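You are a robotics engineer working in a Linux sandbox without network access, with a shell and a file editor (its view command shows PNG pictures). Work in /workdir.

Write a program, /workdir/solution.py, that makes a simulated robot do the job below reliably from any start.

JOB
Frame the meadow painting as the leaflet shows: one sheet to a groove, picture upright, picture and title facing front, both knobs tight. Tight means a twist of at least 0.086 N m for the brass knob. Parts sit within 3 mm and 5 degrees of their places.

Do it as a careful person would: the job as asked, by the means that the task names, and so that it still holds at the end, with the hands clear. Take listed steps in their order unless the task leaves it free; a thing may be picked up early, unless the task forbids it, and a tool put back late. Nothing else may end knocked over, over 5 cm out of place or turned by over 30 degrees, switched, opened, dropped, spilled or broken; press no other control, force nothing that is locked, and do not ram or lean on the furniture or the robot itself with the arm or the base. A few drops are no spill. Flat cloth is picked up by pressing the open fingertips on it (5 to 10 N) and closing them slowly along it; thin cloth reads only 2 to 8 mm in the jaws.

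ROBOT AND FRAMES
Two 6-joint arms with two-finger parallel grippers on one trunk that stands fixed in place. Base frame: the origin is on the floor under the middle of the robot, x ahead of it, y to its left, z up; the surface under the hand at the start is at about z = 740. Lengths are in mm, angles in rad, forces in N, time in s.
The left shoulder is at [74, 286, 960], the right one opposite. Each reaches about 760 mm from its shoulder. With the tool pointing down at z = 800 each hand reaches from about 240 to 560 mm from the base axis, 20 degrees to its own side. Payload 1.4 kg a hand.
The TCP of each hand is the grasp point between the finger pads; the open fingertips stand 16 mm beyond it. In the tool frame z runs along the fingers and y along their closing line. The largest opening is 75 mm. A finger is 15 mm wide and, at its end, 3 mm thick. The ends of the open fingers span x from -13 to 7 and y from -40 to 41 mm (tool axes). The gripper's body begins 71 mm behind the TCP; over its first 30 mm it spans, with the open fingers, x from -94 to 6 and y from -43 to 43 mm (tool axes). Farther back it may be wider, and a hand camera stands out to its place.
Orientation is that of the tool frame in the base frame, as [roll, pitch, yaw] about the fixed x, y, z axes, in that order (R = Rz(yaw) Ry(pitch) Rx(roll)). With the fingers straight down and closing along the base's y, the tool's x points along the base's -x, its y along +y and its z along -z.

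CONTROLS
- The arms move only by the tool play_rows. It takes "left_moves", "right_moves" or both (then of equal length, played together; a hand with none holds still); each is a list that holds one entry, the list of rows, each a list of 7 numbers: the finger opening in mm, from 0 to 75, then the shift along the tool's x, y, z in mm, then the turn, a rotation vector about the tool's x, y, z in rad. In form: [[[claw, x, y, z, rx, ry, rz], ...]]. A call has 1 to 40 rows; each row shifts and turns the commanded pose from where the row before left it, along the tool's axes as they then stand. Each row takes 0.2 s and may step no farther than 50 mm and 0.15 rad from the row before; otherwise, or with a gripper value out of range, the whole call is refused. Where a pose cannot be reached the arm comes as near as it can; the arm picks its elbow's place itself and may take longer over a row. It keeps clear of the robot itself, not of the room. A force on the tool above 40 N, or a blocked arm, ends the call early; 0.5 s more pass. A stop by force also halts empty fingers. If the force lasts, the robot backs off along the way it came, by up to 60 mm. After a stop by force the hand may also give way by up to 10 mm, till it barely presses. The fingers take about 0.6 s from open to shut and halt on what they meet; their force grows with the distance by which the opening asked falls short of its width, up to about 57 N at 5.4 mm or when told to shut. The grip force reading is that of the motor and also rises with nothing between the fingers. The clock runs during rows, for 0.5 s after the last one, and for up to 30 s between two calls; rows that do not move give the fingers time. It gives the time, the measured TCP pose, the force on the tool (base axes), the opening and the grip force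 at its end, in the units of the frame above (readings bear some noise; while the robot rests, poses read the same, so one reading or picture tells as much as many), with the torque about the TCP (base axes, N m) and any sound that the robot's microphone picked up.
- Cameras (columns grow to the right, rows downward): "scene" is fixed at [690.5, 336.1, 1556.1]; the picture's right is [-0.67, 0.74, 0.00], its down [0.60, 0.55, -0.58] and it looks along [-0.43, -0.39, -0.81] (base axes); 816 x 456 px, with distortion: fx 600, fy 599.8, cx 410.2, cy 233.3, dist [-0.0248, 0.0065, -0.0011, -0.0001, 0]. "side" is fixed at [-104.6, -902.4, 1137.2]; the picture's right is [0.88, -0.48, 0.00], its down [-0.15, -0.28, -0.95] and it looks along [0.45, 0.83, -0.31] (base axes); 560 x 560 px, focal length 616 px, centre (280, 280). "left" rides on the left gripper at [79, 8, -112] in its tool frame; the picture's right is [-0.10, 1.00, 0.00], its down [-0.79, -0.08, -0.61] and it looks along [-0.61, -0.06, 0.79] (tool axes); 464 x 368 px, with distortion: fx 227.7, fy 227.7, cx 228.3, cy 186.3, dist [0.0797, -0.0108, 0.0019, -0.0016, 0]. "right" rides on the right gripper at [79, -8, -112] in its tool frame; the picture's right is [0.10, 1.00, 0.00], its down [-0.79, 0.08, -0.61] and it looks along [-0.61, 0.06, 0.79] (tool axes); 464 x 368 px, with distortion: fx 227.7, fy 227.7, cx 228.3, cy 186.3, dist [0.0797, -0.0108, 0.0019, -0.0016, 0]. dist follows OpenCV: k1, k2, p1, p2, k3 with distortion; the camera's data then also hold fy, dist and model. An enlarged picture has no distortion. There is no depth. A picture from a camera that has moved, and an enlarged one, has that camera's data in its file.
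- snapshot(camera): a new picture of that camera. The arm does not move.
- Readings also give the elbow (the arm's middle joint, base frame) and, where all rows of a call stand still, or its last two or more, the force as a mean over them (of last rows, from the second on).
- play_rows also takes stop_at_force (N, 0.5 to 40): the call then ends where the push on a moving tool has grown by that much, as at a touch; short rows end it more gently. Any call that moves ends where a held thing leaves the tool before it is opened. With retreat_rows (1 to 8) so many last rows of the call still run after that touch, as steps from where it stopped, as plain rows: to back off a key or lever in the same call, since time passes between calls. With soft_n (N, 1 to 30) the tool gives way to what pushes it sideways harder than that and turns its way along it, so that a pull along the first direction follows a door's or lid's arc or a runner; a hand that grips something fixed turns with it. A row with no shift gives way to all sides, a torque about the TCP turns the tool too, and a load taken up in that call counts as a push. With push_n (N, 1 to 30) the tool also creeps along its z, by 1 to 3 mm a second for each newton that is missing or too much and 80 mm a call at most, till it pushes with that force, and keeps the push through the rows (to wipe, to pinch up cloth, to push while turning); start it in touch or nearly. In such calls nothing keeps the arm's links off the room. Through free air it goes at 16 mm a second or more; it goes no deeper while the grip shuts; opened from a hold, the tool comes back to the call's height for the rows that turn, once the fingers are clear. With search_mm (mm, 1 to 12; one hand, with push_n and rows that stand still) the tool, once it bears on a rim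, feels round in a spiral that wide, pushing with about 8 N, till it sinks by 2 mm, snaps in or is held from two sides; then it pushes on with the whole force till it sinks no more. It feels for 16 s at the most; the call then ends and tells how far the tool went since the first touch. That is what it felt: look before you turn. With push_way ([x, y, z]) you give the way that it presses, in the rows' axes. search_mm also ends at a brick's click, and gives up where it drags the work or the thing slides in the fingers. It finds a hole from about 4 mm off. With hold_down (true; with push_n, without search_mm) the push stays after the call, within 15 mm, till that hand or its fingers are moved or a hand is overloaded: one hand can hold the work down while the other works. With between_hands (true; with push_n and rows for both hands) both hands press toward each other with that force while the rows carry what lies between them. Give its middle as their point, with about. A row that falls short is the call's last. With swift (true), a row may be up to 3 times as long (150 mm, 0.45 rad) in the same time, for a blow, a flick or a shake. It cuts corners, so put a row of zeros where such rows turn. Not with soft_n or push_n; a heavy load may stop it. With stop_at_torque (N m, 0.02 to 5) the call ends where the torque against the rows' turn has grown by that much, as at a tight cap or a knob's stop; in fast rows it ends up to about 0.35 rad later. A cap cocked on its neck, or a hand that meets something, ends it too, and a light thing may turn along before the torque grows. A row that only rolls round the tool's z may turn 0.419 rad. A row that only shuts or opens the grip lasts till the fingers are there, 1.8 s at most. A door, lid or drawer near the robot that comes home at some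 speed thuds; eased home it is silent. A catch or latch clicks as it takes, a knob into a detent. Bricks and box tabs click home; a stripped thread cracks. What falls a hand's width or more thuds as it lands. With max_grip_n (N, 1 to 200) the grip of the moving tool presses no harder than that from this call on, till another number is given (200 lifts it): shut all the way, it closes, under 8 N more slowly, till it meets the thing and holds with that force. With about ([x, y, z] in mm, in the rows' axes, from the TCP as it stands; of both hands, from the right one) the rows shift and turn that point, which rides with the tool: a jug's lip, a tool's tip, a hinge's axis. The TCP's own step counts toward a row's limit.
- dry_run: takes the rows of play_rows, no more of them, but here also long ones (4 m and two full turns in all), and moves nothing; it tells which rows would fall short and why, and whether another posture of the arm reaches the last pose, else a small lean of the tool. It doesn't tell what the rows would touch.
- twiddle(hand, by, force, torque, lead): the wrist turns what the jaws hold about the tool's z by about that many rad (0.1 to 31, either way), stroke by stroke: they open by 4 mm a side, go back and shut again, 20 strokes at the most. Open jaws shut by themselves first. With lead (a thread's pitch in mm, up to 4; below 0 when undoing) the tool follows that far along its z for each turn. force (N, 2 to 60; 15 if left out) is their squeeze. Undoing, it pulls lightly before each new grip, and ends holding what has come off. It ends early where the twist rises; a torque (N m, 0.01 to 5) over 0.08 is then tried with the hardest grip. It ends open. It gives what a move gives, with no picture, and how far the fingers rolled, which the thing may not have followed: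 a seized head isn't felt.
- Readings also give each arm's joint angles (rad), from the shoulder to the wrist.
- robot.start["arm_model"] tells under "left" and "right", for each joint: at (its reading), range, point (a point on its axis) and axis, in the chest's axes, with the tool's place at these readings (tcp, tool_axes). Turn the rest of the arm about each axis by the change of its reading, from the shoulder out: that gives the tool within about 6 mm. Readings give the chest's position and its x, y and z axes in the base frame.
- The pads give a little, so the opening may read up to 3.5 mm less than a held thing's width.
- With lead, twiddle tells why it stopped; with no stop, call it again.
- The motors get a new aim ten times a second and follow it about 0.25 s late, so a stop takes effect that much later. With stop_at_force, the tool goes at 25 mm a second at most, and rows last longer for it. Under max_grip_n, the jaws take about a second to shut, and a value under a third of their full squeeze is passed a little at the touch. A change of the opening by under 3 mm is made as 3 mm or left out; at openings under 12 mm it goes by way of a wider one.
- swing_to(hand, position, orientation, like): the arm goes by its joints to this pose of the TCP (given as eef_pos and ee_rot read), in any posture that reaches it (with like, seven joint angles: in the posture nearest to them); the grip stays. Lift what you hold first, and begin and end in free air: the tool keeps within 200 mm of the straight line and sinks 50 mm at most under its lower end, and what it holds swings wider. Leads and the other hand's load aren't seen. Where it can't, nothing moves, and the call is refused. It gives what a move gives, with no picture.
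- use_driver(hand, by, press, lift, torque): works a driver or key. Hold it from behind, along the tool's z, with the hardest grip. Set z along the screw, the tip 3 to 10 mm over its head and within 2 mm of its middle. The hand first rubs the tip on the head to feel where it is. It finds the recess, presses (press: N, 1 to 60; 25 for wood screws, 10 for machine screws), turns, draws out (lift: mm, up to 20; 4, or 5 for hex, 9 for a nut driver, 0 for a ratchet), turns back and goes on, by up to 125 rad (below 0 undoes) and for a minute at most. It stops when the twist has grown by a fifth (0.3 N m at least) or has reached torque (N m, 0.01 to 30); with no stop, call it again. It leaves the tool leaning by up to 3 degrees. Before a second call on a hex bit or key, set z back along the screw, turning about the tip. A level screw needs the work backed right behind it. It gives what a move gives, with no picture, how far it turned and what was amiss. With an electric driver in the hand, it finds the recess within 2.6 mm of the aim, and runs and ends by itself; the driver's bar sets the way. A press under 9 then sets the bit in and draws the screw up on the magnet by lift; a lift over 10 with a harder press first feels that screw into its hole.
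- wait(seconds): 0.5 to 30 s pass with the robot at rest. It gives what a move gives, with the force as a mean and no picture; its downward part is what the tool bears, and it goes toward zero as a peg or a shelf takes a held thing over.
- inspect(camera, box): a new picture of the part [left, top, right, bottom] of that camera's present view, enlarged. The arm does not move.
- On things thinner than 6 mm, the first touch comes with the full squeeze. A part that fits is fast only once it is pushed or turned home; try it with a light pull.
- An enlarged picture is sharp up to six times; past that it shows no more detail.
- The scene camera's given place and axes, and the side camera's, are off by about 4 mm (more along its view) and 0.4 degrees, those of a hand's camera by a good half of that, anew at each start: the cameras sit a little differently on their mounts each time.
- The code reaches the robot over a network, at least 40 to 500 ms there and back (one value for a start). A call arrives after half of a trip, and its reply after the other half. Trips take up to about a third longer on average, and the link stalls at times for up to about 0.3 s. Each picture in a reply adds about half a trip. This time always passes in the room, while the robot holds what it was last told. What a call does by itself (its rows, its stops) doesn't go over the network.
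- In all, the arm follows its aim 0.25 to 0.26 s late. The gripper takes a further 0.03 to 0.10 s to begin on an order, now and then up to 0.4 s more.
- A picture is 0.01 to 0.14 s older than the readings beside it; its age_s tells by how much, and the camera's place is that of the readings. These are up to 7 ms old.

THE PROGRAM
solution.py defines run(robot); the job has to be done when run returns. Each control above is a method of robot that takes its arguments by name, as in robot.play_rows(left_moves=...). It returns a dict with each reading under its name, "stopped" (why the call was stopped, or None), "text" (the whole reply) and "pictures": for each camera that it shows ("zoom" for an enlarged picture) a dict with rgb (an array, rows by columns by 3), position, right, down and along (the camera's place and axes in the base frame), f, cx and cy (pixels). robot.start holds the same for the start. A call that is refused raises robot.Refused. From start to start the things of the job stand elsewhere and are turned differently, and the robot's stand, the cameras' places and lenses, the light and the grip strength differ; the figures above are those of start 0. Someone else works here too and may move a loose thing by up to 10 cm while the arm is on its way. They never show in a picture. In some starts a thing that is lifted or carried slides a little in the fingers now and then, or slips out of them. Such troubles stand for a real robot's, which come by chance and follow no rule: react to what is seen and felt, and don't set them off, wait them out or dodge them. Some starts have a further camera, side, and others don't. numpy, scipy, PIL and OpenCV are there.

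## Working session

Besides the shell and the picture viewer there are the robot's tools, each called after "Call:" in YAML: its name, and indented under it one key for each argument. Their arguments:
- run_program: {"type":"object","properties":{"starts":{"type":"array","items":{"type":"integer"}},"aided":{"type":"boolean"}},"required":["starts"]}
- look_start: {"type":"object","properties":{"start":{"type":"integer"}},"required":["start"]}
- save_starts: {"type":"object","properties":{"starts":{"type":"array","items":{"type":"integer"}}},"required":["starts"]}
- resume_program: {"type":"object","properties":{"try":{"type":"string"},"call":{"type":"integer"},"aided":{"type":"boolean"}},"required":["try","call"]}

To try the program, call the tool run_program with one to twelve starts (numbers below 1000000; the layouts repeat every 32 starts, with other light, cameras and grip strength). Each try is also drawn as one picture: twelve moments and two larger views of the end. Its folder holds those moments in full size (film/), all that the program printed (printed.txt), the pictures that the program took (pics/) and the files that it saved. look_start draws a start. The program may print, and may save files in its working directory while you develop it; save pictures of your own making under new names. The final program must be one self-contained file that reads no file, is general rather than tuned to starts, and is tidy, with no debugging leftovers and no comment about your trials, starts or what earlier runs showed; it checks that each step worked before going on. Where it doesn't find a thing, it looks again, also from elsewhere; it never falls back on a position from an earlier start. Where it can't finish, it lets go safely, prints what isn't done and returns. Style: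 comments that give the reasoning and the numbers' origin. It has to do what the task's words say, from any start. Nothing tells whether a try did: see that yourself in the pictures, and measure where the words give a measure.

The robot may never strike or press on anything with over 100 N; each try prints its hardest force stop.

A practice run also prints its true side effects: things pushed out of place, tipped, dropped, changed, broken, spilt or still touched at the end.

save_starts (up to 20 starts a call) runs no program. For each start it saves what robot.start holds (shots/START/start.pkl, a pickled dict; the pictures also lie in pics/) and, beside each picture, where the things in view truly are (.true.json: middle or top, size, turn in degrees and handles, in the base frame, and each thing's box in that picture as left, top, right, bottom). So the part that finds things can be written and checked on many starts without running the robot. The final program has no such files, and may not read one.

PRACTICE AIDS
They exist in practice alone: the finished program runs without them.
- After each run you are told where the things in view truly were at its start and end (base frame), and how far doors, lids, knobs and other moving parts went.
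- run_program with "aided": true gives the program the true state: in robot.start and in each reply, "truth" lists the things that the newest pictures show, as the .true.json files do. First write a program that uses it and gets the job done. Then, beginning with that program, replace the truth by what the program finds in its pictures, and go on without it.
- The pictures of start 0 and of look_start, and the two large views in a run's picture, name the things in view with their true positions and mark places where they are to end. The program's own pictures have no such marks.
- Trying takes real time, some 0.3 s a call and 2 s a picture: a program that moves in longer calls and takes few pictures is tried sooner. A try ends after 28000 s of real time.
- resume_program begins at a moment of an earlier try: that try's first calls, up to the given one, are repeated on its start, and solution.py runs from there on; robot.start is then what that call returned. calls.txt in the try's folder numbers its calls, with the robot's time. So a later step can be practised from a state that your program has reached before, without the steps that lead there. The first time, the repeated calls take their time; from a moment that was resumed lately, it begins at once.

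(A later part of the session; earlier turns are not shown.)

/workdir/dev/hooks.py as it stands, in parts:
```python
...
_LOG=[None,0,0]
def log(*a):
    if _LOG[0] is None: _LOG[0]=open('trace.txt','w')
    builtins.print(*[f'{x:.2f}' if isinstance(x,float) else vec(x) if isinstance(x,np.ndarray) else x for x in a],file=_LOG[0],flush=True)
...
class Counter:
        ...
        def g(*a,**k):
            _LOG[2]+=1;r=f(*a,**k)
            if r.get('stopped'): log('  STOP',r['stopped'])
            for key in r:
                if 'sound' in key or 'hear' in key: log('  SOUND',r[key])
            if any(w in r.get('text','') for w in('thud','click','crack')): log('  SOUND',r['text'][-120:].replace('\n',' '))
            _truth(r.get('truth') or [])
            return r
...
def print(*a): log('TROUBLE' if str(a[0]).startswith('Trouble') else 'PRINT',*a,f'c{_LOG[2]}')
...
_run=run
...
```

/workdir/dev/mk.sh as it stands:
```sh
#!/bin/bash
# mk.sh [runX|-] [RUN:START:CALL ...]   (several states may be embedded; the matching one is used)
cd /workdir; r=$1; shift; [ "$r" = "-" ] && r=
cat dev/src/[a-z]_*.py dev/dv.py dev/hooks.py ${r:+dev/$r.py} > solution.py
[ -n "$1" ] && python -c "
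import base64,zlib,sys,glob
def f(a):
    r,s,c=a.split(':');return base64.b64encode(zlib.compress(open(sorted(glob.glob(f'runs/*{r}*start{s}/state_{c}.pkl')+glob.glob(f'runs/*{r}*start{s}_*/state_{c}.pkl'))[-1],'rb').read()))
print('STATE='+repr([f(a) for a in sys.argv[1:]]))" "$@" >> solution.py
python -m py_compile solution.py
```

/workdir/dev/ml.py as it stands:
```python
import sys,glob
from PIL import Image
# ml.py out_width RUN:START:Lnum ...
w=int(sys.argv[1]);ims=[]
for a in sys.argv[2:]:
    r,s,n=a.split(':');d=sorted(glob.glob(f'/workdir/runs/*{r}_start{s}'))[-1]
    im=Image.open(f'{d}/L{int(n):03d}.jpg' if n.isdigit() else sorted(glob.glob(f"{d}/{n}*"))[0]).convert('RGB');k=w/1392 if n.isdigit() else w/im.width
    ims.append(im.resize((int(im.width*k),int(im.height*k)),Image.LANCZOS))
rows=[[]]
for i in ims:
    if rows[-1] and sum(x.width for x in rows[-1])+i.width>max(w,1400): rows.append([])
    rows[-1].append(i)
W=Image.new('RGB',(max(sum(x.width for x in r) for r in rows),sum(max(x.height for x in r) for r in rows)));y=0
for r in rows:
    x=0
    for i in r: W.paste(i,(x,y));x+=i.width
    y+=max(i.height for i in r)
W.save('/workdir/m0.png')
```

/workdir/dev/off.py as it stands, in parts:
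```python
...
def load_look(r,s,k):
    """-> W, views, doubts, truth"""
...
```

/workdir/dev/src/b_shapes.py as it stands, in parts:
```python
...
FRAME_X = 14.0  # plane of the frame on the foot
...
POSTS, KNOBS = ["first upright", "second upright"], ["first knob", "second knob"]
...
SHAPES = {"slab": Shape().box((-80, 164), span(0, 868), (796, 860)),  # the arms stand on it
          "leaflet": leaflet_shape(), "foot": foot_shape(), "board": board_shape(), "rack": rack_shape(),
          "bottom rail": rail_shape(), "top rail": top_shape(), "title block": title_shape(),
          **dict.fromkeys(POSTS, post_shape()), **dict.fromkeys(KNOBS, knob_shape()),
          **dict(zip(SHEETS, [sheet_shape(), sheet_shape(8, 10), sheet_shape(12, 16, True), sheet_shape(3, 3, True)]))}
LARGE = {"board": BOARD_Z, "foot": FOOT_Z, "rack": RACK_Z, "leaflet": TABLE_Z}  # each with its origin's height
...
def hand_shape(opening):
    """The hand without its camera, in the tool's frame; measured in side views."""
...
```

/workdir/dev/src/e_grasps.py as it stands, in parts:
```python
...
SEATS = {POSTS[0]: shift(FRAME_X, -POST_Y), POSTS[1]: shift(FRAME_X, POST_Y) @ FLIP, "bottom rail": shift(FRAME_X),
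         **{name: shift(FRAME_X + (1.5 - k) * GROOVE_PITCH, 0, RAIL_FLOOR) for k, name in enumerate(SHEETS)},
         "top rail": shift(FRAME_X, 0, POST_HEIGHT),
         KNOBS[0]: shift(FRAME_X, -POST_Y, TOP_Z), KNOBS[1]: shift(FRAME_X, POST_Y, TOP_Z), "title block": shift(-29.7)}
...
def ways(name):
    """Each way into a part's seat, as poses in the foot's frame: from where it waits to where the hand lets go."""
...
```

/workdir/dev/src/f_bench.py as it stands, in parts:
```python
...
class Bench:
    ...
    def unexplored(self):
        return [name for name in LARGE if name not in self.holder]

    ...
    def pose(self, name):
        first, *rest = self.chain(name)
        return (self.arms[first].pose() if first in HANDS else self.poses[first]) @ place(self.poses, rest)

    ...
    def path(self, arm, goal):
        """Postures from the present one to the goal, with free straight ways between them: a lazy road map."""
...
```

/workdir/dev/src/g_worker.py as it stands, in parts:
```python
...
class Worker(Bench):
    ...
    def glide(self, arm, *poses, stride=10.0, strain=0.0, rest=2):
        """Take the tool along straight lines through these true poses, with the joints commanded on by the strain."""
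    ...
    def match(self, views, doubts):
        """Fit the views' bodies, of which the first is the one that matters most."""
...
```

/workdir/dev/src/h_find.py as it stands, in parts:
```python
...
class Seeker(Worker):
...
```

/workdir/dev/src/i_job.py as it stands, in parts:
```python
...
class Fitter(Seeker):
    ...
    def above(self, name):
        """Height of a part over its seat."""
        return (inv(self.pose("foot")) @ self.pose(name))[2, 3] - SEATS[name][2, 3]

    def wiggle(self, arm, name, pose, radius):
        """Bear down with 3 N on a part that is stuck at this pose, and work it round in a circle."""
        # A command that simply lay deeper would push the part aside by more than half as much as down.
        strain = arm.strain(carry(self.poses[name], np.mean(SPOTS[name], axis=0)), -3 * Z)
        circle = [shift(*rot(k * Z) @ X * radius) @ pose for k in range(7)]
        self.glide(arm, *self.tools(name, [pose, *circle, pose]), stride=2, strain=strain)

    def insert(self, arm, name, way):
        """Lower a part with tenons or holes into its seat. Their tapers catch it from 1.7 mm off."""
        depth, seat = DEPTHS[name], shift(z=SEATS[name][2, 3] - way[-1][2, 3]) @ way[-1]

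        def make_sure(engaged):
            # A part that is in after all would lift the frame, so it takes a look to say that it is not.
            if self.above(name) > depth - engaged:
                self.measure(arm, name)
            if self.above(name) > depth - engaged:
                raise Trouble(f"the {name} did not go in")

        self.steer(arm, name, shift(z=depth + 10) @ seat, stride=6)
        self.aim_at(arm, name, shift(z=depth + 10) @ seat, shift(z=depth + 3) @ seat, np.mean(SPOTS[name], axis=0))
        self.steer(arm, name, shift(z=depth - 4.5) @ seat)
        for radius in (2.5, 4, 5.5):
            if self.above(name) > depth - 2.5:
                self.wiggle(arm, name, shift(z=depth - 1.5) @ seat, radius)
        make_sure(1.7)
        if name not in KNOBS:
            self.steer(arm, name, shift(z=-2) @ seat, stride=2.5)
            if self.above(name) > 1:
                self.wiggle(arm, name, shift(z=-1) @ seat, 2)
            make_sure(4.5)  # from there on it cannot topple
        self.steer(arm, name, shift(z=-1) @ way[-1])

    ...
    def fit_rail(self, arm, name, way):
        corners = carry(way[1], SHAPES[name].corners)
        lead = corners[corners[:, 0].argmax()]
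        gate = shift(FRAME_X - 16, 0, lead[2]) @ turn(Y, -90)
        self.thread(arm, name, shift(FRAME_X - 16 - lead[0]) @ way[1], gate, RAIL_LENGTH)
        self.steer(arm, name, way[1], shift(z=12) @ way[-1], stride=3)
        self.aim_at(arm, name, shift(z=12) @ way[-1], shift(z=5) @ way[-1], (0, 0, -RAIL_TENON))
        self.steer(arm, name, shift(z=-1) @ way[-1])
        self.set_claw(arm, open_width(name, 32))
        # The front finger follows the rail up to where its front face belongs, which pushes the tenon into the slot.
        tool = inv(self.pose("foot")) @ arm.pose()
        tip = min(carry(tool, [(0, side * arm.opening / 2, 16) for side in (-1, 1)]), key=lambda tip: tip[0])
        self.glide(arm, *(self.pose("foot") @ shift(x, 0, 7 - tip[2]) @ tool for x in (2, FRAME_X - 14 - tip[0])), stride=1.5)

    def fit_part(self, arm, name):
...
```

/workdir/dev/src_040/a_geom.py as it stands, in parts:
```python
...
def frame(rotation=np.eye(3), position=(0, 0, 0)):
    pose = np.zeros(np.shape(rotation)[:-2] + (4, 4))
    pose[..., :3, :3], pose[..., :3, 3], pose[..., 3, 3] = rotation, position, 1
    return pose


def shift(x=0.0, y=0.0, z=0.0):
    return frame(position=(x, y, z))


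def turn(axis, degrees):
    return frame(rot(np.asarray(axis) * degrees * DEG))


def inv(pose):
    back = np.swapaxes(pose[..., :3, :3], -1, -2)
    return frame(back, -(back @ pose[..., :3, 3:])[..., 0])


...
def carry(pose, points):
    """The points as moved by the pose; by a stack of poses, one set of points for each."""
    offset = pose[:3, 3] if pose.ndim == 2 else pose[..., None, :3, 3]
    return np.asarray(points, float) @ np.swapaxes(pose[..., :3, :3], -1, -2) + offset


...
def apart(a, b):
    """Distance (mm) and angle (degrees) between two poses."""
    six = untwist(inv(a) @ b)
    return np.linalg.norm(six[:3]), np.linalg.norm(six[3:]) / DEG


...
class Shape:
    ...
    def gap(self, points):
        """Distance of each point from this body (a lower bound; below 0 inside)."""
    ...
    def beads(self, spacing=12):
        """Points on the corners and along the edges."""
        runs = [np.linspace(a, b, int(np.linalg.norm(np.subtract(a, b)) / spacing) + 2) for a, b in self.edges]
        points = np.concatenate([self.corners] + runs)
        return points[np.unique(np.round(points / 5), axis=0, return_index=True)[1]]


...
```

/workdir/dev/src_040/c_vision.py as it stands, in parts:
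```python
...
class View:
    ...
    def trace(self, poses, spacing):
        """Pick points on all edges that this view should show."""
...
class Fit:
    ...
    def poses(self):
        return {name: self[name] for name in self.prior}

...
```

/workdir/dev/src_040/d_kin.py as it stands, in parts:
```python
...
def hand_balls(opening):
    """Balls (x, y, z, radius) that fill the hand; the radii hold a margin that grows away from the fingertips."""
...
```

```bash
cd /workdir; . dev/env; cat dev/src/d_kin.py | sed -n 1,160p
```

```text
# ---------------------------------------------------------------------------
# The arms: where the readings put a hand, and where it truly is
# ---------------------------------------------------------------------------

HANDS = ["left", "right"]
JOINTS = [0, 1, 3, 4, 5, 6]  # the readings list seven joints; the third is a dummy
LEVERS = np.array([450, 450, 350, 220, 180, 120])  # mm that the hand sweeps for a radian of each joint
STIFFNESS = np.array([80, 80, 80, 10, 10, 10])  # N m for a radian that a joint is held off its command
MASSES = np.array([0, 1.3, 1.0, 0.45, 0.4, 0.8])  # kg of each link; only the pattern of the sag rests on them

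# What parts the true hand from its readings, as typical value and spread. The rows: the joints' zero (rad), their
# sag (rad per N m), their play (rad), the place of the arm's base, and the place of the camera on the hand.
FLAWS = np.array([np.zeros(6), np.array([0, 0.04, 0.04, 0.3, 0.5, 0]) * DEG,
                  np.array([0, 0, 0, 0.18, 0.15, 0.1]) * DEG, [0, 0, 0, 0, -0.9 * DEG, 0], np.zeros(6)])
FLAW_SPREAD = np.array([np.array([1, 1, 1, 2.3, 2.3, 2.5]) * DEG, np.array([0, 0.03, 0.05, 0.12, 0.4, 0]) * DEG,
                        np.array([0, 0, 0, 0.05, 0.1, 0.1]) * DEG, np.diag(spread((8, 4, 3), (0.3, 0.5, 0.1))),
                        np.diag(spread((2, 2, 3.5), 0.25))])


def wrap(angle):
    return (angle + np.pi) % (2 * np.pi) - np.pi


@functools.lru_cache(maxsize=None)
def hand_balls(opening):
    """Balls (x, y, z, radius) that fill the hand; the radii hold a margin that grows away from the fingertips."""
    balls = []
    for z in (14.5, 10, 5, 0, -6, -13, -21, -30, -40, -51, -63):
        far, thick = (np.interp(-z, -FINGER[:, 0], FINGER[:, k]) for k in (1, 2))
        half = thick / 2
        for x in np.linspace(6 - half, far + half, int((6 - far) / (thick + 5)) + 2):
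            balls += [(x, side * (opening / 2 + half), z, half + 0.8 + (14.5 - z) / 25) for side in (-1, 1)]
    balls += [(x, y, -78.5, 21) for x in (-82, -57, -32, -7) for y in (-29, -10, 10, 29)] + [(-84, 0, -100, 21)]
    balls += [(-44, 0, z, 36) for z in (-110, -140, -170)] + [(x, 0, -122, 17) for x in (0, 22, 44, 66)]
    return np.array(balls + [(88, y, -125, 25) for y in (-10, 10)])


class Arm:
    """A turret, three joints in one upright plane, and a yaw and a roll joint whose axes meet."""

    def __init__(self, start, hand):
        model = start["arm_model"][hand]
        chest = frame(np.array(start["chest axes"]).T, start["chest position"])
        self.hand = hand
        self.at, self.range = np.array(model["at"])[JOINTS], np.array(model["range"])[JOINTS]
        self.points = carry(chest, np.array(model["point"])[JOINTS])
        self.axes = unit(np.array(model["axis"])[JOINTS] @ chest[:3, :3].T)
        self.tool = chest @ frame(Rotation.from_matrix(np.array(model["tool_axes"]).T).as_matrix(), model["tcp"])
        self.outward = np.cross(self.axes[1], Z)
        self.wrist = self.points[5] + self.axes[5] * ((self.points[4] - self.points[5]) @ self.axes[5])
        self.screws = frame(np.cross(np.eye(3), self.axes[:, None]), np.cross(self.points, self.axes))
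        self.screws[:, 3, 3] = 0
        self.weights = np.r_[(self.points[:4] + self.points[1:5]) / 2, carry(self.tool, [(-44, 0, -166), (-30, 0, -90)])]
        # Balls that fill the links: number of the link, middle, radius.
        yaw_motor = self.points[4] + 15 * unit(self.points[4] - self.wrist)
        self.limbs = ([(k, self.points[k] + part * (self.points[k + 1] - self.points[k]), 55)
                       for k in (1, 2) for part in (0, 0.25, 0.5, 0.75)] + [(2, self.points[3], 48), (3, yaw_motor, 48)])
        self.flaws = FLAWS
        self.slack = np.eye(4)  # what the last picture showed of the true pose beyond the flaws
        self.aim = self.reading(start)  # the commanded pose, from which the rows count
        self.joints = self.goal = self.inverse(self.aim)[0]  # as read and as last asked for
        self.trim = np.zeros(3)  # added to the command, against the joints' softness and friction
        self.trail = []  # the poses by which the hand came from free air to where it is
        self.ahead = []  # the postures that it is about to pass
        self.eye = inv(self.aim) @ Lens(start["pictures"][hand]).pose
        self.claw = self.opening = min(75, round(start[hand + "_gripper_width"]))  # as commanded and as read

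    def reading(self, reply):
        return frame(Rotation.from_euler("xyz", reply[self.hand + "_ee_rot"]).as_matrix(), reply[self.hand + "_eef_pos"])

    def links(self, joints):
        """How each link has moved from the model's own posture."""
        angle = (joints - self.at)[..., None, None]
        links = np.eye(4) + np.sin(angle) * self.screws + (1 - np.cos(angle)) * (self.screws @ self.screws)
        for k in range(1, 6):
            links[..., k, :, :] = links[..., k - 1, :, :] @ links[..., k, :, :]
        return links

    def forward(self, joints):
        """The tool's pose as it would be read."""
        return self.links(joints)[..., 5, :, :] @ self.tool

    def inverse(self, poses):
        """Joint angles (elbow up) for a stack of poses as read; NaN where a pose is out of reach."""
        moved = np.reshape(poses, (-1, 4, 4)) @ inv(self.tool)
        base, normal, yaw, roll = self.points[0], self.axes[1], self.axes[4], self.axes[5]
        wrist = moved[:, :3, :3] @ self.wrist + moved[:, :3, 3] - base
        swing = np.arctan2(wrist @ normal, wrist @ self.outward)
        back = rot(-swing[:, None] * Z)
        rest = back @ moved[:, :3, :3]

        def flat(vector):  # in the arm's plane, a joint's turn is a product of complex numbers
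            return vector @ Z + 1j * (vector @ self.outward)

        straight = np.cross(yaw, normal) * np.sign(np.cross(yaw, normal) @ roll)
        aside = np.cross(yaw, straight)
        lean_out = np.arcsin(np.clip(rest @ roll @ aside, -1, 1)) - np.arcsin(roll @ aside)
        pitch = np.angle(flat(rest @ roll) / flat(straight))
        upper, lower, palm = (flat(b - a) for a, b in zip(self.points[1:4], [*self.points[2:4], self.wrist]))
        reach = flat(np.einsum("nij,nj->ni", back, wrist)) - flat(self.points[1] - base) - palm * np.exp(1j * pitch)
        cosine = (np.abs(reach) ** 2 - abs(upper) ** 2 - abs(lower) ** 2) / (2 * abs(upper) * abs(lower))
        elbow = np.arccos(np.where(np.abs(cosine) < 1, cosine, np.nan)) - np.angle(lower / upper)
        shoulder = wrap(np.angle(reach) - np.angle(upper + lower * np.exp(1j * np.nan_to_num(elbow))))
        rest = rotvec(rot(-lean_out[:, None] * yaw) @ rot(-pitch[:, None] * normal) @ rest)
        turns = np.c_[swing * np.sign(self.axes[0, 2]), shoulder, elbow, pitch - shoulder - elbow, lean_out,
                      rest @ roll]
        middle = self.range.mean(axis=1)
        return middle + wrap(self.at + turns - middle)

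    def room(self, joints):
        """How far (rad) the joints are from their nearest end; below 0 if past it or out of reach."""
        # A straight elbow and a wrist yawed all the way are singular, so these ends count as nearer.
        low, high = self.range[:, 0] + (0, 0, 0.45, 0, 0.15, 0), self.range[:, 1] - (0, 0, 0, 0, 0.15, 0)
        return np.nan_to_num(np.minimum(joints - low, high - joints).min(axis=-1), nan=-1.0)

    def bend(self, joints, flaws):
        """By how much the true joints differ from their readings."""
        links = self.links(joints)
        points, weights = (np.einsum("...kij,kj->...ki", links[..., :3, :3], p) + links[..., :3, 3]
                           for p in (self.points, self.weights))
        axes = np.einsum("...kij,kj->...ki", links[..., :3, :3], self.axes)
        beyond = np.triu(np.ones((6, 6))) * MASSES
        moments = (beyond @ weights - beyond.sum(axis=1)[:, None] * points) / 1000
        torque = (np.cross(moments, -9.81 * Z) * axes).sum(axis=-1)
        return flaws[0] + flaws[1] * torque + flaws[2] * np.tanh(torque / 0.15)

    def stand(self, flaws):
        base = shift(*self.points[0])
        return base @ twist(flaws[3]) @ inv(base)

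    def model(self, joints, flaws):
        """The tool's true pose, if the arm has these flaws."""
        return self.stand(flaws) @ self.forward(joints + self.bend(joints, flaws))

    def pose(self, joints=None):
        return self.slack @ self.model(self.joints if joints is None else joints, self.flaws)

    def camera(self):
        """The camera's true pose in the tool's frame."""
        return self.eye @ twist(self.flaws[4])

    def solve(self, poses):
        """The joint readings at which the tool truly has these poses."""
        bent = self.inverse(inv(self.slack @ self.stand(self.flaws)) @ poses)
        joints = bent - self.bend(bent, self.flaws)
        return bent - self.bend(joints, self.flaws)

    def strain(self, point, force):
        """How far the joints have to be commanded past their present angles for that point of the tool to exert a force."""
        moves = carry(self.forward(self.joints + 1e-3 * np.eye(6)), [point])[:, 0] - carry(self.forward(self.joints), point)
        return moves @ force / STIFFNESS  # mm for a thousandth of a radian are metres for a radian

    def balls(self, joints, tool_balls):
        """Middles, for each posture, and radii of the balls on the links and on the tool."""
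        links = self.stand(self.flaws) @ self.links(joints + self.bend(joints, self.flaws))
        limbs = np.stack([links[:, k, :3, :3] @ middle + links[:, k, :3, 3] for k, middle, _ in self.limbs], axis=1)
        middles = np.concatenate([limbs, carry(self.slack @ links[:, 5] @ self.tool, tool_balls[:, :3])], axis=1)
        return middles, np.r_[[radius for _, _, radius in self.limbs], tool_balls[:, 3]]
```

```bash
cd /workdir; python dev/ml.py 1392 041:19:23 041:19:24; sed -n 218,226p runs/041_start19/calls.txt
```

```text
218 440.8 s play_rows
219 442.6 s play_rows
220 444.4 s play_rows
221 446.2 s play_rows
222 447.4 s play_rows
223 451.2 s play_rows
224 452.2 s play_rows
225 454.4 s play_rows
226 454.5 s inspect
```

View /workdir/m0.png

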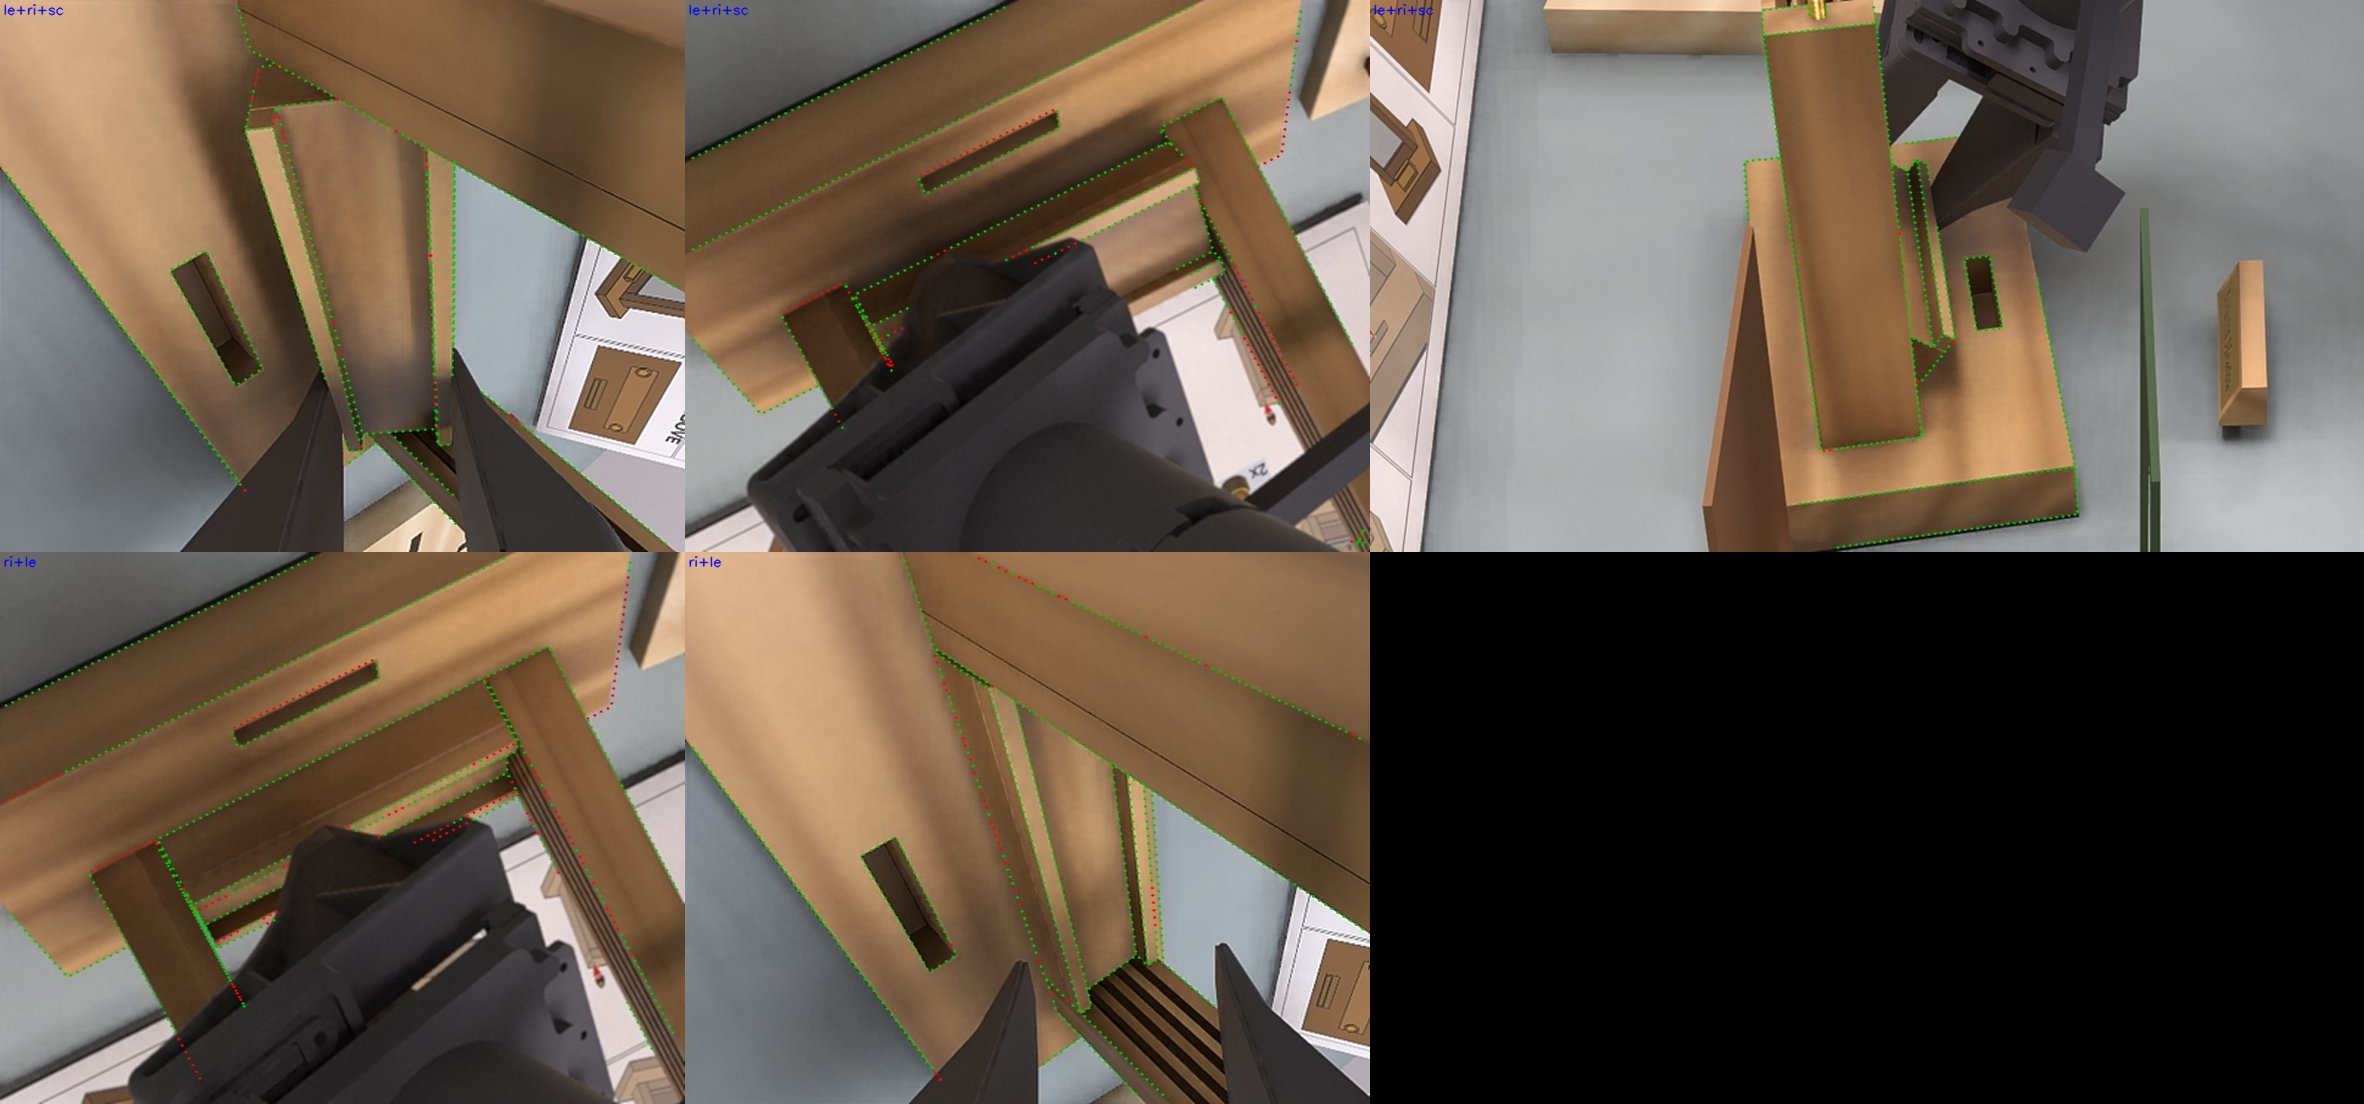

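```bash
cd /workdir; . dev/env; cat > dev/t_push.py <<'E'
exec(open('dev/off.py').read())
import re
for d in sorted(glob.glob('runs/04[01]_start*')):
    r,s=d[5:8],int(d.split('start')[1]);L=open(d+'/trace.txt').read().split('\n')
    for i,l in enumerate(L):
        if l.startswith('let_go') and 'bottom rail foot' in l:
            k=[int(m.group(1)) for x in L[:i] for m in [re.match(r'  L(\d+)',x)] if m][-1]
            W,v,dd,now=load_look(r,s,k);name='bottom rail';arm=W.arms[W.holder[name]]
            way=min(ways(name),key=lambda w:apart(W.pose('foot')@w[-1],W.pose(name))[1])
            tool=shift(z=-1)@way[-1]@inv(W.poses[name]);op=46
            tip=min(carry(tool,[(0,side*op/2,16) for side in(-1,1)]),key=lambda t:t[0])
            out=[]
            for T in (tool,shift(2,0,7-tip[2])@tool,shift(FRAME_X-14-tip[0],0,7-tip[2])@tool):
                b=hand_balls(op);g=np.min([SHAPES[p].gap(carry(inv(SEATS[p])@T,b[:,:3]))-b[:,3] for p in POSTS],axis=0)
                true=min(hand_shape(op).gap(carry(inv(T)@SEATS[p],SHAPES[p].beads(3))).min() for p in POSTS)
                out.append(f'{g.min():.1f}@{b[g.argmin(),:3].round().astype(int)} true {true:.1f}')
            print(r,s,'tip',tip.round(1),*out,sep=' | ')
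E
python dev/t_push.py
```

```text
040 | 0 | tip | [-16.4   0.5   3.1] | 6.1@[ -4 -34 -63] true 6.1 | 4.9@[ -4 -34 -63] true 5.1 | -7.1@[ -7 -29 -78] true -1.7
040 | 3 | tip | [-15.8   2.3   2.6] | 7.9@[ -4 -34 -63] true 7.8 | 6.2@[ -7 -29 -78] true 6.4 | -5.0@[ -7 -29 -78] true -1.2
040 | 5 | tip | [-16.    3.6   2.8] | 8.0@[ -7 -29 -78] true 8.3 | 6.2@[ -7 -29 -78] true 6.9 | -4.6@[ -7 -29 -78] true -0.8
040 | 6 | tip | [-15.6   2.7   2.3] | 7.0@[ -7 -29 -78] true 7.3 | 5.2@[ -7 -29 -78] true 5.9 | -5.3@[ -7 -29 -78] true -1.4
040 | 8 | tip | [-17.    1.2   5.2] | 6.1@[ -7 -29 -78] true 6.4 | 4.3@[ -7 -29 -78] true 4.7 | -7.4@[ -7 -29 -78] true -3.0
040 | 9 | tip | [-15.2   1.3   1.6] | 6.2@[ -4 -34 -63] true 6.1 | 4.6@[ -7 -29 -78] true 4.7 | -6.4@[ -7 -29 -78] true -1.4
041 | 11 | tip | [-16.4   2.2   2.7] | 7.3@[ -4 -34 -63] true 7.2 | 5.7@[ -7 -29 -78] true 5.8 | -6.0@[ -7 -29 -78] true -1.7
041 | 12 | tip | [-16.9   2.1   2.6] | 7.2@[ -4 -34 -63] true 7.1 | 5.5@[ -7 -29 -78] true 5.7 | -6.6@[ -7 -29 -78] true -2.1
041 | 17 | tip | [-16.2   0.1   3.1] | 7.3@[ -4 -34 -63] true 7.2 | 5.9@[ -4 -34 -63] true 6.2 | -5.7@[ -7 -29 -78] true -0.5
041 | 19 | tip | [-16.2 -25.8   3. ] | -1.3@[-35  27 -21] true 1.7 | -2.0@[-35  27 -21] true 0.5 | -11.4@[-56  31 -40] true -2.3
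```

```bash
cd /workdir; . dev/env; python - <<'E'
import sys
sys.path.insert(0,'dev');from sub import sub
sub('i_job.py','''        # The front finger follows the rail up to where its front face belongs, which pushes the tenon into the slot.
''','''        # The front finger follows the rail up to where its front face belongs, which pushes the tenon into the slot.
        # Meanwhile the hand leans farther, or it would meet an upright and tip the frame.
''')
sub('i_job.py','''        self.glide(arm, *(self.pose("foot") @ shift(x, 0, 7 - tip[2]) @ tool for x in (2, FRAME_X - 14 - tip[0])), stride=1.5)
''','''        self.glide(arm, *(self.pose("foot") @ shift(x, tip[1], 7) @ turn(Y, -more) @ shift(*-tip) @ tool
                          for x, more in ((tip[0] + 2, 2), (FRAME_X - 14, 9))), stride=1.5)
''')
sub('i_job.py','''        for radius in (2.5, 4, 5.5):
            if self.above(name) > depth - 2.5:
                self.wiggle(arm, name, shift(z=depth - 1.5) @ seat, radius)
''','''        if self.above(name) > depth - 2.5:
            self.wiggle(arm, name, shift(z=depth - 1.5) @ seat, 2.5)
''')
E
cat dev/logic.py; (python dev/logic.py $(seq 0 9) > /tmp/a.txt 2>&1 & python dev/logic.py $(seq 10 19) > /tmp/b.txt 2>&1; wait); cat /tmp/a.txt /tmp/b.txt | cut -c1-220
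```

```text
# whole job on a perfect kinematic robot without vision: python dev/logic.py N...
exec(open('dev/off.py').read())
import traceback
class Dry(Fitter):
    def explore(s): pass
    def look(s,*a,**k): pass
    def measure(s,*a): pass
    def locate(s,n): s.lost.discard(n)
    def close_on(s,arm,name,g): s.robot.width[arm.hand]=g.widths[0]-.8;super().close_on(arm,name,g)
    def knob_gap(s,arm,name): s.robot.width[arm.hand]=17;s.poses[name][2,3]=max(TOP_Z,s.poses[name][2,3]-1.5);return s.poses[name][2,3]-TOP_Z
    def above(s,name): return max(super().above(name),0)
for _n in('take','hand_over','set_down','fit_part','screw','withdraw'):
    def f(s,*a,_n=_n):
        s.robot.steps.append(_n[:4]+''.join(':'+(x.hand[0] if isinstance(x,Arm) else sh(x)) for x in a if isinstance(x,(Arm,str))));return getattr(Fitter,_n)(s,*a)
    setattr(Dry,_n,f)
class Fake2(Fake):
    def play_rows(s,**k):
        r=super().play_rows(**k)
        for h,a in s.W.arms.items():
            if a.claw==0: r[h+'_gripper_width']=s.width[h];r[h+'_ft_torque']=[0,0,.2]
        return r
for n in map(int,sys.argv[1:]):
    R=Fake2(n);R.steps=[];R.width=dict(left=18,right=18);W=truth_bench(Dry(R),all_truth(n));R.W=W;W.lost.clear();t=time.time()
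    if n in LEAF: x,y,a=LEAF[n];W.put('leaflet',W.pose('foot')@level(x,y,TABLE_Z-FOOT_Z,a))
    exec(os.environ.get('PRE',''))
    try:
        for a in W.arms.values(): W.park(a)
        W.work();[W.finish(a) for a in W.arms.values()];res='OK'+str(W.undone())
    except Exception as e: res='FAIL '+(str(e) if isinstance(e,Trouble) else traceback.format_exc()[-700:])
    print(n,res,f'{time.time()-t:.0f}s calls {R.calls} rows {R.rows}',' '.join(x for x in R.steps if x[:4] not in('take','fit_','scre')),flush=True)
0 OK[] 23s calls 304 rows 2321 hand:l:backing set_:r:title with:l with:r
1 OK[] 19s calls 319 rows 2527 hand:r:u2 hand:l:window set_:l:title with:l with:r
2 OK[] 21s calls 321 rows 2571 set_:r:bottom hand:l:backing set_:l:title with:l with:r
3 OK[] 26s calls 332 rows 2658 hand:r:u2 hand:l:meadow hand:r:meadow hand:l:window set_:r:title with:l with:r
4 OK[] 35s calls 345 rows 2788 hand:l:u2 hand:r:bottom hand:l:backing hand:l:meadow hand:l:clear set_:r:title with:l with:r
5 OK[] 14s calls 312 rows 2457 hand:r:u2 hand:l:meadow hand:r:meadow with:l with:r
6 OK[] 31s calls 296 rows 2282 hand:l:backing with:l with:r
7 OK[] 18s calls 320 rows 2515 set_:l:bottom hand:l:backing set_:l:title with:l with:r
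8 OK[] 13s calls 302 rows 2395 hand:r:u2 hand:l:meadow with:l with:r
9 OK[] 17s calls 340 rows 2725 hand:r:u2 hand:l:backing hand:r:backing hand:l:meadow hand:r:meadow hand:l:clear with:l with:r
10 OK[] 18s calls 328 rows 2636 hand:r:bottom hand:l:backing hand:l:window set_:l:title with:l with:r
11 OK[] 20s calls 296 rows 2345 hand:l:backing set_:l:title with:l with:r
12 OK[] 16s calls 281 rows 2106 with:l with:r
13 OK[] 24s calls 311 rows 2436 hand:r:bottom hand:l:meadow hand:r:meadow with:l with:r
14 OK[] 25s calls 316 rows 2477 hand:l:u2 hand:l:backing hand:l:meadow hand:l:window with:l with:r
15 OK[] 16s calls 294 rows 2324 hand:r:window set_:l:title with:l with:r
16 OK[] 16s calls 301 rows 2347 hand:r:u2 hand:l:backing with:l with:r
17 OK[] 34s calls 337 rows 2706 hand:l:u2 hand:r:bottom hand:l:backing hand:l:meadow hand:l:window with:l with:r
18 OK[] 17s calls 312 rows 2484 set_:l:bottom set_:r:title with:l with:r
Trouble: there is no way to fit the title block.
19 OK[] 21s calls 327 rows 2574 hand:r:u2 hand:r:bottom hand:l:backing with:l with:r set_:l:title with:l with:r
```

```bash
cd /workdir; cat > dev/blind.py <<'E'
_spot=Seeker.spot;_FIRST=[1]
def _sp(W,pics,doubt):
    if _FIRST:
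        _FIRST.pop();keep=list(LARGE)[int(abs(W.robot.start['left_eef_pos'][0])*10)%3];W.unexplored=lambda:[keep];_spot(W,pics,doubt);del W.unexplored
    else: _spot(W,pics,doubt)
    for c,p in pics.items(): _LOG[1]+=1;cv2.imwrite(f'L{_LOG[1]:03d}.jpg',p.rgb[...,::-1])
    log('spot',*pics,W.unexplored(),f'c{_LOG[2]} cpu{time.process_time():.0f}')
Seeker.spot=_sp
def dev_main(R):
    R.start={**R.start,'pictures':{c:p for c,p in R.start['pictures'].items() if c!='side'}};_run(R)
E
dev/mk.sh blind; . dev/env; timeout 300 python dev/smoke.py 10 8 2>&1 | tail -4 | cut -c1-200; cp -r dev/src dev/src_043
```

```text
spot left ['foot', 'rack', 'leaflet'] c7 cpu5
FAILED                  ~^^^^^^^^   File "/workdir/dev/smoke.py", line 18, in snapshot     def snapshot(s,camera): return {**s.rep(),'pictures':s.start['pictures']}                                    
END c9 cpu5
```

Call:
run_program:
  starts: [10,16,2,18,7,15]
  aided: true

```text
start 10: the program ran to its end; ended at 1216 s after 590 calls; force stops 0; side effects: none; picture: runs/043_start10/film.png
truly, at the start (base frame, mm): frame foot middle [453.0, -22.0, 751.0], turned -83.0 degrees; frame upright middle [463.0, -199.0, 845.0], turned -81.0 degrees; frame upright middle [473.0, -268.0, 845.0], turned -81.0 degrees; bottom rail middle [277.0, -312.0, 754.0], turned 61.0 degrees; top rail middle [365.0, -349.0, 771.0], turned -81.0 degrees; title block middle [267.0, -69.0, 752.0], turned -97.0 degrees; clear pane middle [372.0, 308.0, 823.0], turned -72.0 degrees; window mount middle [410.0, 173.0, 823.0], turned -72.0 degrees; meadow painting middle [469.0, 338.0, 823.0], turned -72.0 degrees; backing board middle [511.0, 205.0, 823.0], turned -72.0 degrees; brass knob middle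 [338.0, -201.0, 772.0], turned -81.0 degrees; brass knob middle [345.0, -246.0, 772.0], turned -81.0 degrees; frame parts board middle [415.0, -296.0, 750.0], turned -81.0 degrees; sheet rack middle [439.0, 255.0, 755.0], turned -72.0 degrees; frame leaflet middle [690.0, -69.0, 873.0], turned -95.0 degrees
truly, at the end (base frame, mm): frame foot middle [439.0, -22.0, 751.0], turned -88.0 degrees; frame upright middle [455.0, -82.0, 847.0], turned -88.0 degrees; frame upright middle [451.0, 40.0, 846.0], turned 92.0 degrees; bottom rail middle [453.0, -21.0, 767.0], turned -88.0 degrees; top rail middle [453.0, -22.0, 934.0], turned 92.0 degrees; title block middle [267.0, -69.0, 752.0], turned -97.0 degrees; clear pane middle [443.0, -22.0, 850.0], turned -88.0 degrees; window mount middle [450.0, -21.0, 850.0], turned -88.0 degrees; meadow painting middle [456.0, -21.0, 850.0], turned -88.0 degrees; backing board middle [462.0, -21.0, 850.0], turned -88.0 degrees; brass knob middle [455.0, -85.0, 955.0], turned -88.0 degrees; brass knob middle [345.0, -246.0, 772.0], turned -81.0 degrees; frame parts board middle [415.0, -296.0, 750.0], turned -81.0 degrees; sheet rack middle [439.0, 255.0, 755.0], turned -72.0 degrees

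start 16: the program ran to its end; ended at 2236 s after 1033 calls; force stops 0; side effects: none; picture: runs/043_start16/film.png
truly, at the start (base frame, mm): frame foot middle [545.0, -140.0, 751.0], turned -90.0 degrees; frame upright middle [562.0, -340.0, 845.0], turned -84.0 degrees; frame upright middle [569.0, -410.0, 845.0], turned -84.0 degrees; bottom rail middle [367.0, -324.0, 755.0], turned 75.0 degrees; top rail middle [456.0, -485.0, 771.0], turned -84.0 degrees; title block middle [528.0, -265.0, 752.0], turned -6.0 degrees; clear pane middle [453.0, 193.0, 823.0], turned -79.0 degrees; window mount middle [477.0, 55.0, 823.0], turned -79.0 degrees; meadow painting middle [554.0, 213.0, 823.0], turned -79.0 degrees; backing board middle [581.0, 76.0, 823.0], turned -79.0 degrees; brass knob middle [437.0, -336.0, 772.0], turned -84.0 degrees; brass knob middle [441.0, -380.0, 772.0], turned -84.0 degrees; sheet rack middle [515.0, 134.0, 755.0], turned -79.0 degrees; frame parts board middle [509.0, -434.0, 750.0], turned -84.0 degrees
truly, at the end (base frame, mm): frame foot middle [428.0, -135.0, 751.0], turned -92.0 degrees; frame upright middle [440.0, -196.0, 847.0], turned -93.0 degrees; frame upright middle [445.0, -75.0, 847.0], turned 87.0 degrees; bottom rail middle [442.0, -135.0, 767.0], turned 87.0 degrees; top rail middle [442.0, -135.0, 929.0], turned -91.0 degrees; title block middle [399.0, -134.0, 766.0], turned -92.0 degrees; clear pane middle [433.0, -135.0, 850.0], turned -92.0 degrees; window mount middle [439.0, -135.0, 850.0], turned -93.0 degrees; meadow painting middle [445.0, -136.0, 850.0], turned -93.0 degrees; backing board middle [451.0, -136.0, 850.0], turned -92.0 degrees; brass knob middle [440.0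, -198.0, 950.0], turned -65.0 degrees; brass knob middle [445.0, -72.0, 950.0], turned -32.0 degrees; frame parts board middle [509.0, -434.0, 750.0], turned -84.0 degrees

start 2: the program ran to its end; ended at 1889 s after 867 calls; force stops 0; side effects: none; picture: runs/043_start2/film.png
truly, at the start (base frame, mm): frame foot middle [491.0, -113.0, 751.0], turned -81.0 degrees; frame upright middle [503.0, -297.0, 845.0], turned -89.0 degrees; frame upright middle [504.0, -367.0, 845.0], turned -89.0 degrees; bottom rail middle [592.0, -189.0, 755.0], turned -83.0 degrees; top rail middle [385.0, -432.0, 771.0], turned -89.0 degrees; title block middle [309.0, -135.0, 752.0], turned -70.0 degrees; clear pane middle [428.0, 235.0, 823.0], turned -78.0 degrees; window mount middle [452.0, 97.0, 823.0], turned -78.0 degrees; meadow painting middle [528.0, 256.0, 823.0], turned -78.0 degrees; backing board middle [556.0, 119.0, 823.0], turned -78.0 degrees; brass knob middle [378.0, -282.0, 772.0], turned -89.0 degrees; brass knob middle [379.0, -327.0, 772.0], turned -89.0 degrees; sheet rack middle [490.0, 177.0, 755.0], turned -78.0 degrees; frame parts board middle [442.0, -386.0, 750.0], turned -89.0 degrees
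truly, at the end (base frame, mm): frame foot middle [417.0, -97.0, 751.0], turned -91.0 degrees; frame upright middle [430.0, -158.0, 846.0], turned -92.0 degrees; frame upright middle [432.0, -36.0, 846.0], turned 88.0 degrees; bottom rail middle [431.0, -97.0, 767.0], turned -91.0 degrees; top rail middle [430.0, -97.0, 929.0], turned -91.0 degrees; title block middle [387.0, -96.0, 766.0], turned -91.0 degrees; clear pane middle [422.0, -97.0, 850.0], turned -91.0 degrees; window mount middle [428.0, -98.0, 850.0], turned -91.0 degrees; meadow painting middle [434.0, -98.0, 850.0], turned -91.0 degrees; backing board middle [440.0, -98.0, 850.0], turned -91.0 degrees; brass knob middle [430.0, -161.0, 950.0], turned -25.0 degrees; brass knob middle [432.0, -33.0, 950.0], turned 15.0 degrees; frame parts board middle [442.0, -386.0, 750.0], turned -89.0 degrees; sheet rack middle [489.0, 177.0, 755.0], turned -78.0 degrees

start 18: the program ran to its end; ended at 2109 s after 887 calls; force stops 0; side effects: none; picture: runs/043_start18/film.png
truly, at the start (base frame, mm): frame foot middle [406.0, -53.0, 751.0], turned -82.0 degrees; frame upright middle [427.0, -232.0, 845.0], turned -90.0 degrees; frame upright middle [427.0, -302.0, 845.0], turned -90.0 degrees; bottom rail middle [261.0, -151.0, 755.0], turned 169.0 degrees; top rail middle [307.0, -365.0, 771.0], turned -90.0 degrees; title block middle [510.0, -300.0, 752.0], turned 45.0 degrees; clear pane middle [306.0, 324.0, 823.0], turned -83.0 degrees; window mount middle [319.0, 185.0, 823.0], turned -83.0 degrees; meadow painting middle [407.0, 337.0, 823.0], turned -83.0 degrees; backing board middle [425.0, 198.0, 823.0], turned -83.0 degrees; brass knob middle [303.0, -215.0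, 772.0], turned -90.0 degrees; brass knob middle [303.0, -260.0, 772.0], turned -90.0 degrees; sheet rack middle [363.0, 261.0, 755.0], turned -83.0 degrees; frame parts board middle [365.0, -320.0, 750.0], turned -90.0 degrees; frame leaflet middle [625.0, -40.0, 873.0], turned -89.0 degrees
truly, at the end (base frame, mm): frame foot middle [421.0, 11.0, 751.0], turned -89.0 degrees; frame upright middle [437.0, -50.0, 847.0], turned -90.0 degrees; frame upright middle [434.0, 72.0, 847.0], turned 90.0 degrees; bottom rail middle [435.0, 11.0, 767.0], turned 91.0 degrees; top rail middle [434.0, 11.0, 929.0], turned 91.0 degrees; title block middle [391.0, 10.0, 766.0], turned -89.0 degrees; clear pane middle [426.0, 10.0, 850.0], turned -88.0 degrees; window mount middle [432.0, 10.0, 850.0], turned -88.0 degrees; meadow painting middle [439.0, 10.0, 850.0], turned -88.0 degrees; backing board middle [445.0, 10.0, 850.0], turned -88.0 degrees; brass knob middle [437.0, -53.0, 950.0], turned 137.0 degrees; brass knob middle [434.0, 74.0, 950.0], turned -137.0 degrees; frame parts board middle [365.0, -320.0, 750.0], turned -90.0 degrees; sheet rack middle [363.0, 261.0, 755.0], turned -83.0 degrees

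start 7: the program ran to its end; ended at 1316 s after 575 calls; force stops 0; side effects: none; picture: runs/043_start7/film.png
truly, at the start (base frame, mm): frame foot middle [382.0, -61.0, 751.0], turned -83.0 degrees; frame upright middle [403.0, -249.0, 845.0], turned -88.0 degrees; frame upright middle [405.0, -319.0, 845.0], turned -88.0 degrees; bottom rail middle [245.0, -129.0, 755.0], turned -25.0 degrees; top rail middle [287.0, -386.0, 771.0], turned -88.0 degrees; title block middle [248.0, 7.0, 752.0], turned -161.0 degrees; clear pane middle [339.0, 291.0, 823.0], turned -89.0 degrees; window mount middle [338.0, 151.0, 823.0], turned -89.0 degrees; meadow painting middle [441.0, 293.0, 823.0], turned -89.0 degrees; backing board middle [444.0, 153.0, 823.0], turned -89.0 degrees; brass knob middle [279.0, -236.0, 772.0], turned -88.0 degrees; brass knob middle [280.0, -281.0, 772.0], turned -88.0 degrees; frame parts board middle [344.0, -339.0, 750.0], turned -88.0 degrees; sheet rack middle [389.0, 222.0, 755.0], turned -89.0 degrees; frame leaflet middle [630.0, -11.0, 873.0], turned -90.0 degrees
truly, at the end (base frame, mm): frame foot middle [439.0, -57.0, 751.0], turned -91.0 degrees; frame upright middle [453.0, -118.0, 847.0], turned -91.0 degrees; frame upright middle [455.0, 4.0, 846.0], turned 89.0 degrees; bottom rail middle [454.0, -57.0, 767.0], turned -91.0 degrees; top rail middle [454.0, -56.0, 934.0], turned 89.0 degrees; title block middle [248.0, 7.0, 752.0], turned -161.0 degrees; clear pane middle [444.0, -56.0, 850.0], turned -91.0 degrees; window mount middle [450.0, -56.0, 850.0], turned -91.0 degrees; meadow painting middle [457.0, -56.0, 850.0], turned -91.0 degrees; backing board middle [463.0, -56.0,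 850.0], turned -91.0 degrees; brass knob middle [453.0, -121.0, 955.0], turned -90.0 degrees; brass knob middle [280.0, -281.0, 772.0], turned -88.0 degrees; frame parts board middle [344.0, -339.0, 750.0], turned -88.0 degrees; sheet rack middle [388.0, 222.0, 755.0], turned -89.0 degrees

start 15: the program ran to its end; ended at 1118 s after 386 calls; force stops 0; side effects: none; picture: runs/043_start15/film.png
truly, at the start (base frame, mm): frame foot middle [445.0, -140.0, 751.0], turned -90.0 degrees; frame upright middle [505.0, -336.0, 845.0], turned -102.0 degrees; frame upright middle [490.0, -404.0, 845.0], turned -102.0 degrees; bottom rail middle [337.0, -230.0, 759.0], turned 117.0 degrees; top rail middle [359.0, -441.0, 771.0], turned -102.0 degrees; title block middle [282.0, -53.0, 752.0], turned 73.0 degrees; clear pane middle [378.0, 185.0, 823.0], turned -78.0 degrees; window mount middle [404.0, 48.0, 823.0], turned -78.0 degrees; meadow painting middle [478.0, 207.0, 823.0], turned -78.0 degrees; backing board middle [508.0, 70.0, 823.0], turned -78.0 degrees; brass knob middle [387.0, -293.0, 772.0], turned -102.0 degrees; brass knob middle [377.0, -337.0, 772.0], turned -102.0 degrees; sheet rack middle [441.0, 127.0, 755.0], turned -78.0 degrees; frame parts board middle [426.0, -409.0, 750.0], turned -102.0 degrees; frame leaflet middle [690.0, -144.0, 873.0], turned -85.0 degrees
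truly, at the end (base frame, mm): frame foot middle [445.0, -139.0, 751.0], turned -90.0 degrees; frame upright middle [401.0, -254.0, 762.0], turned -102.0 degrees; frame upright middle [490.0, -404.0, 845.0], turned -102.0 degrees; bottom rail middle [263.0, -190.0, 754.0], turned 37.0 degrees; top rail middle [359.0, -441.0, 771.0], turned -102.0 degrees; title block middle [282.0, -53.0, 752.0], turned 73.0 degrees; clear pane middle [378.0, 185.0, 823.0], turned -78.0 degrees; window mount middle [404.0, 48.0, 823.0], turned -78.0 degrees; meadow painting middle [478.0, 207.0, 823.0], turned -78.0 degrees; backing board middle [508.0, 70.0, 823.0], turned -78.0 degrees; brass knob middle [387.0, -293.0, 772.0], turned -102.0 degrees; brass knob middle [377.0, -337.0, 772.0], turned -102.0 degrees; frame parts board middle [426.0, -409.0, 750.0], turned -102.0 degrees; sheet rack middle [441.0, 127.0, 755.0], turned -78.0 degrees
```

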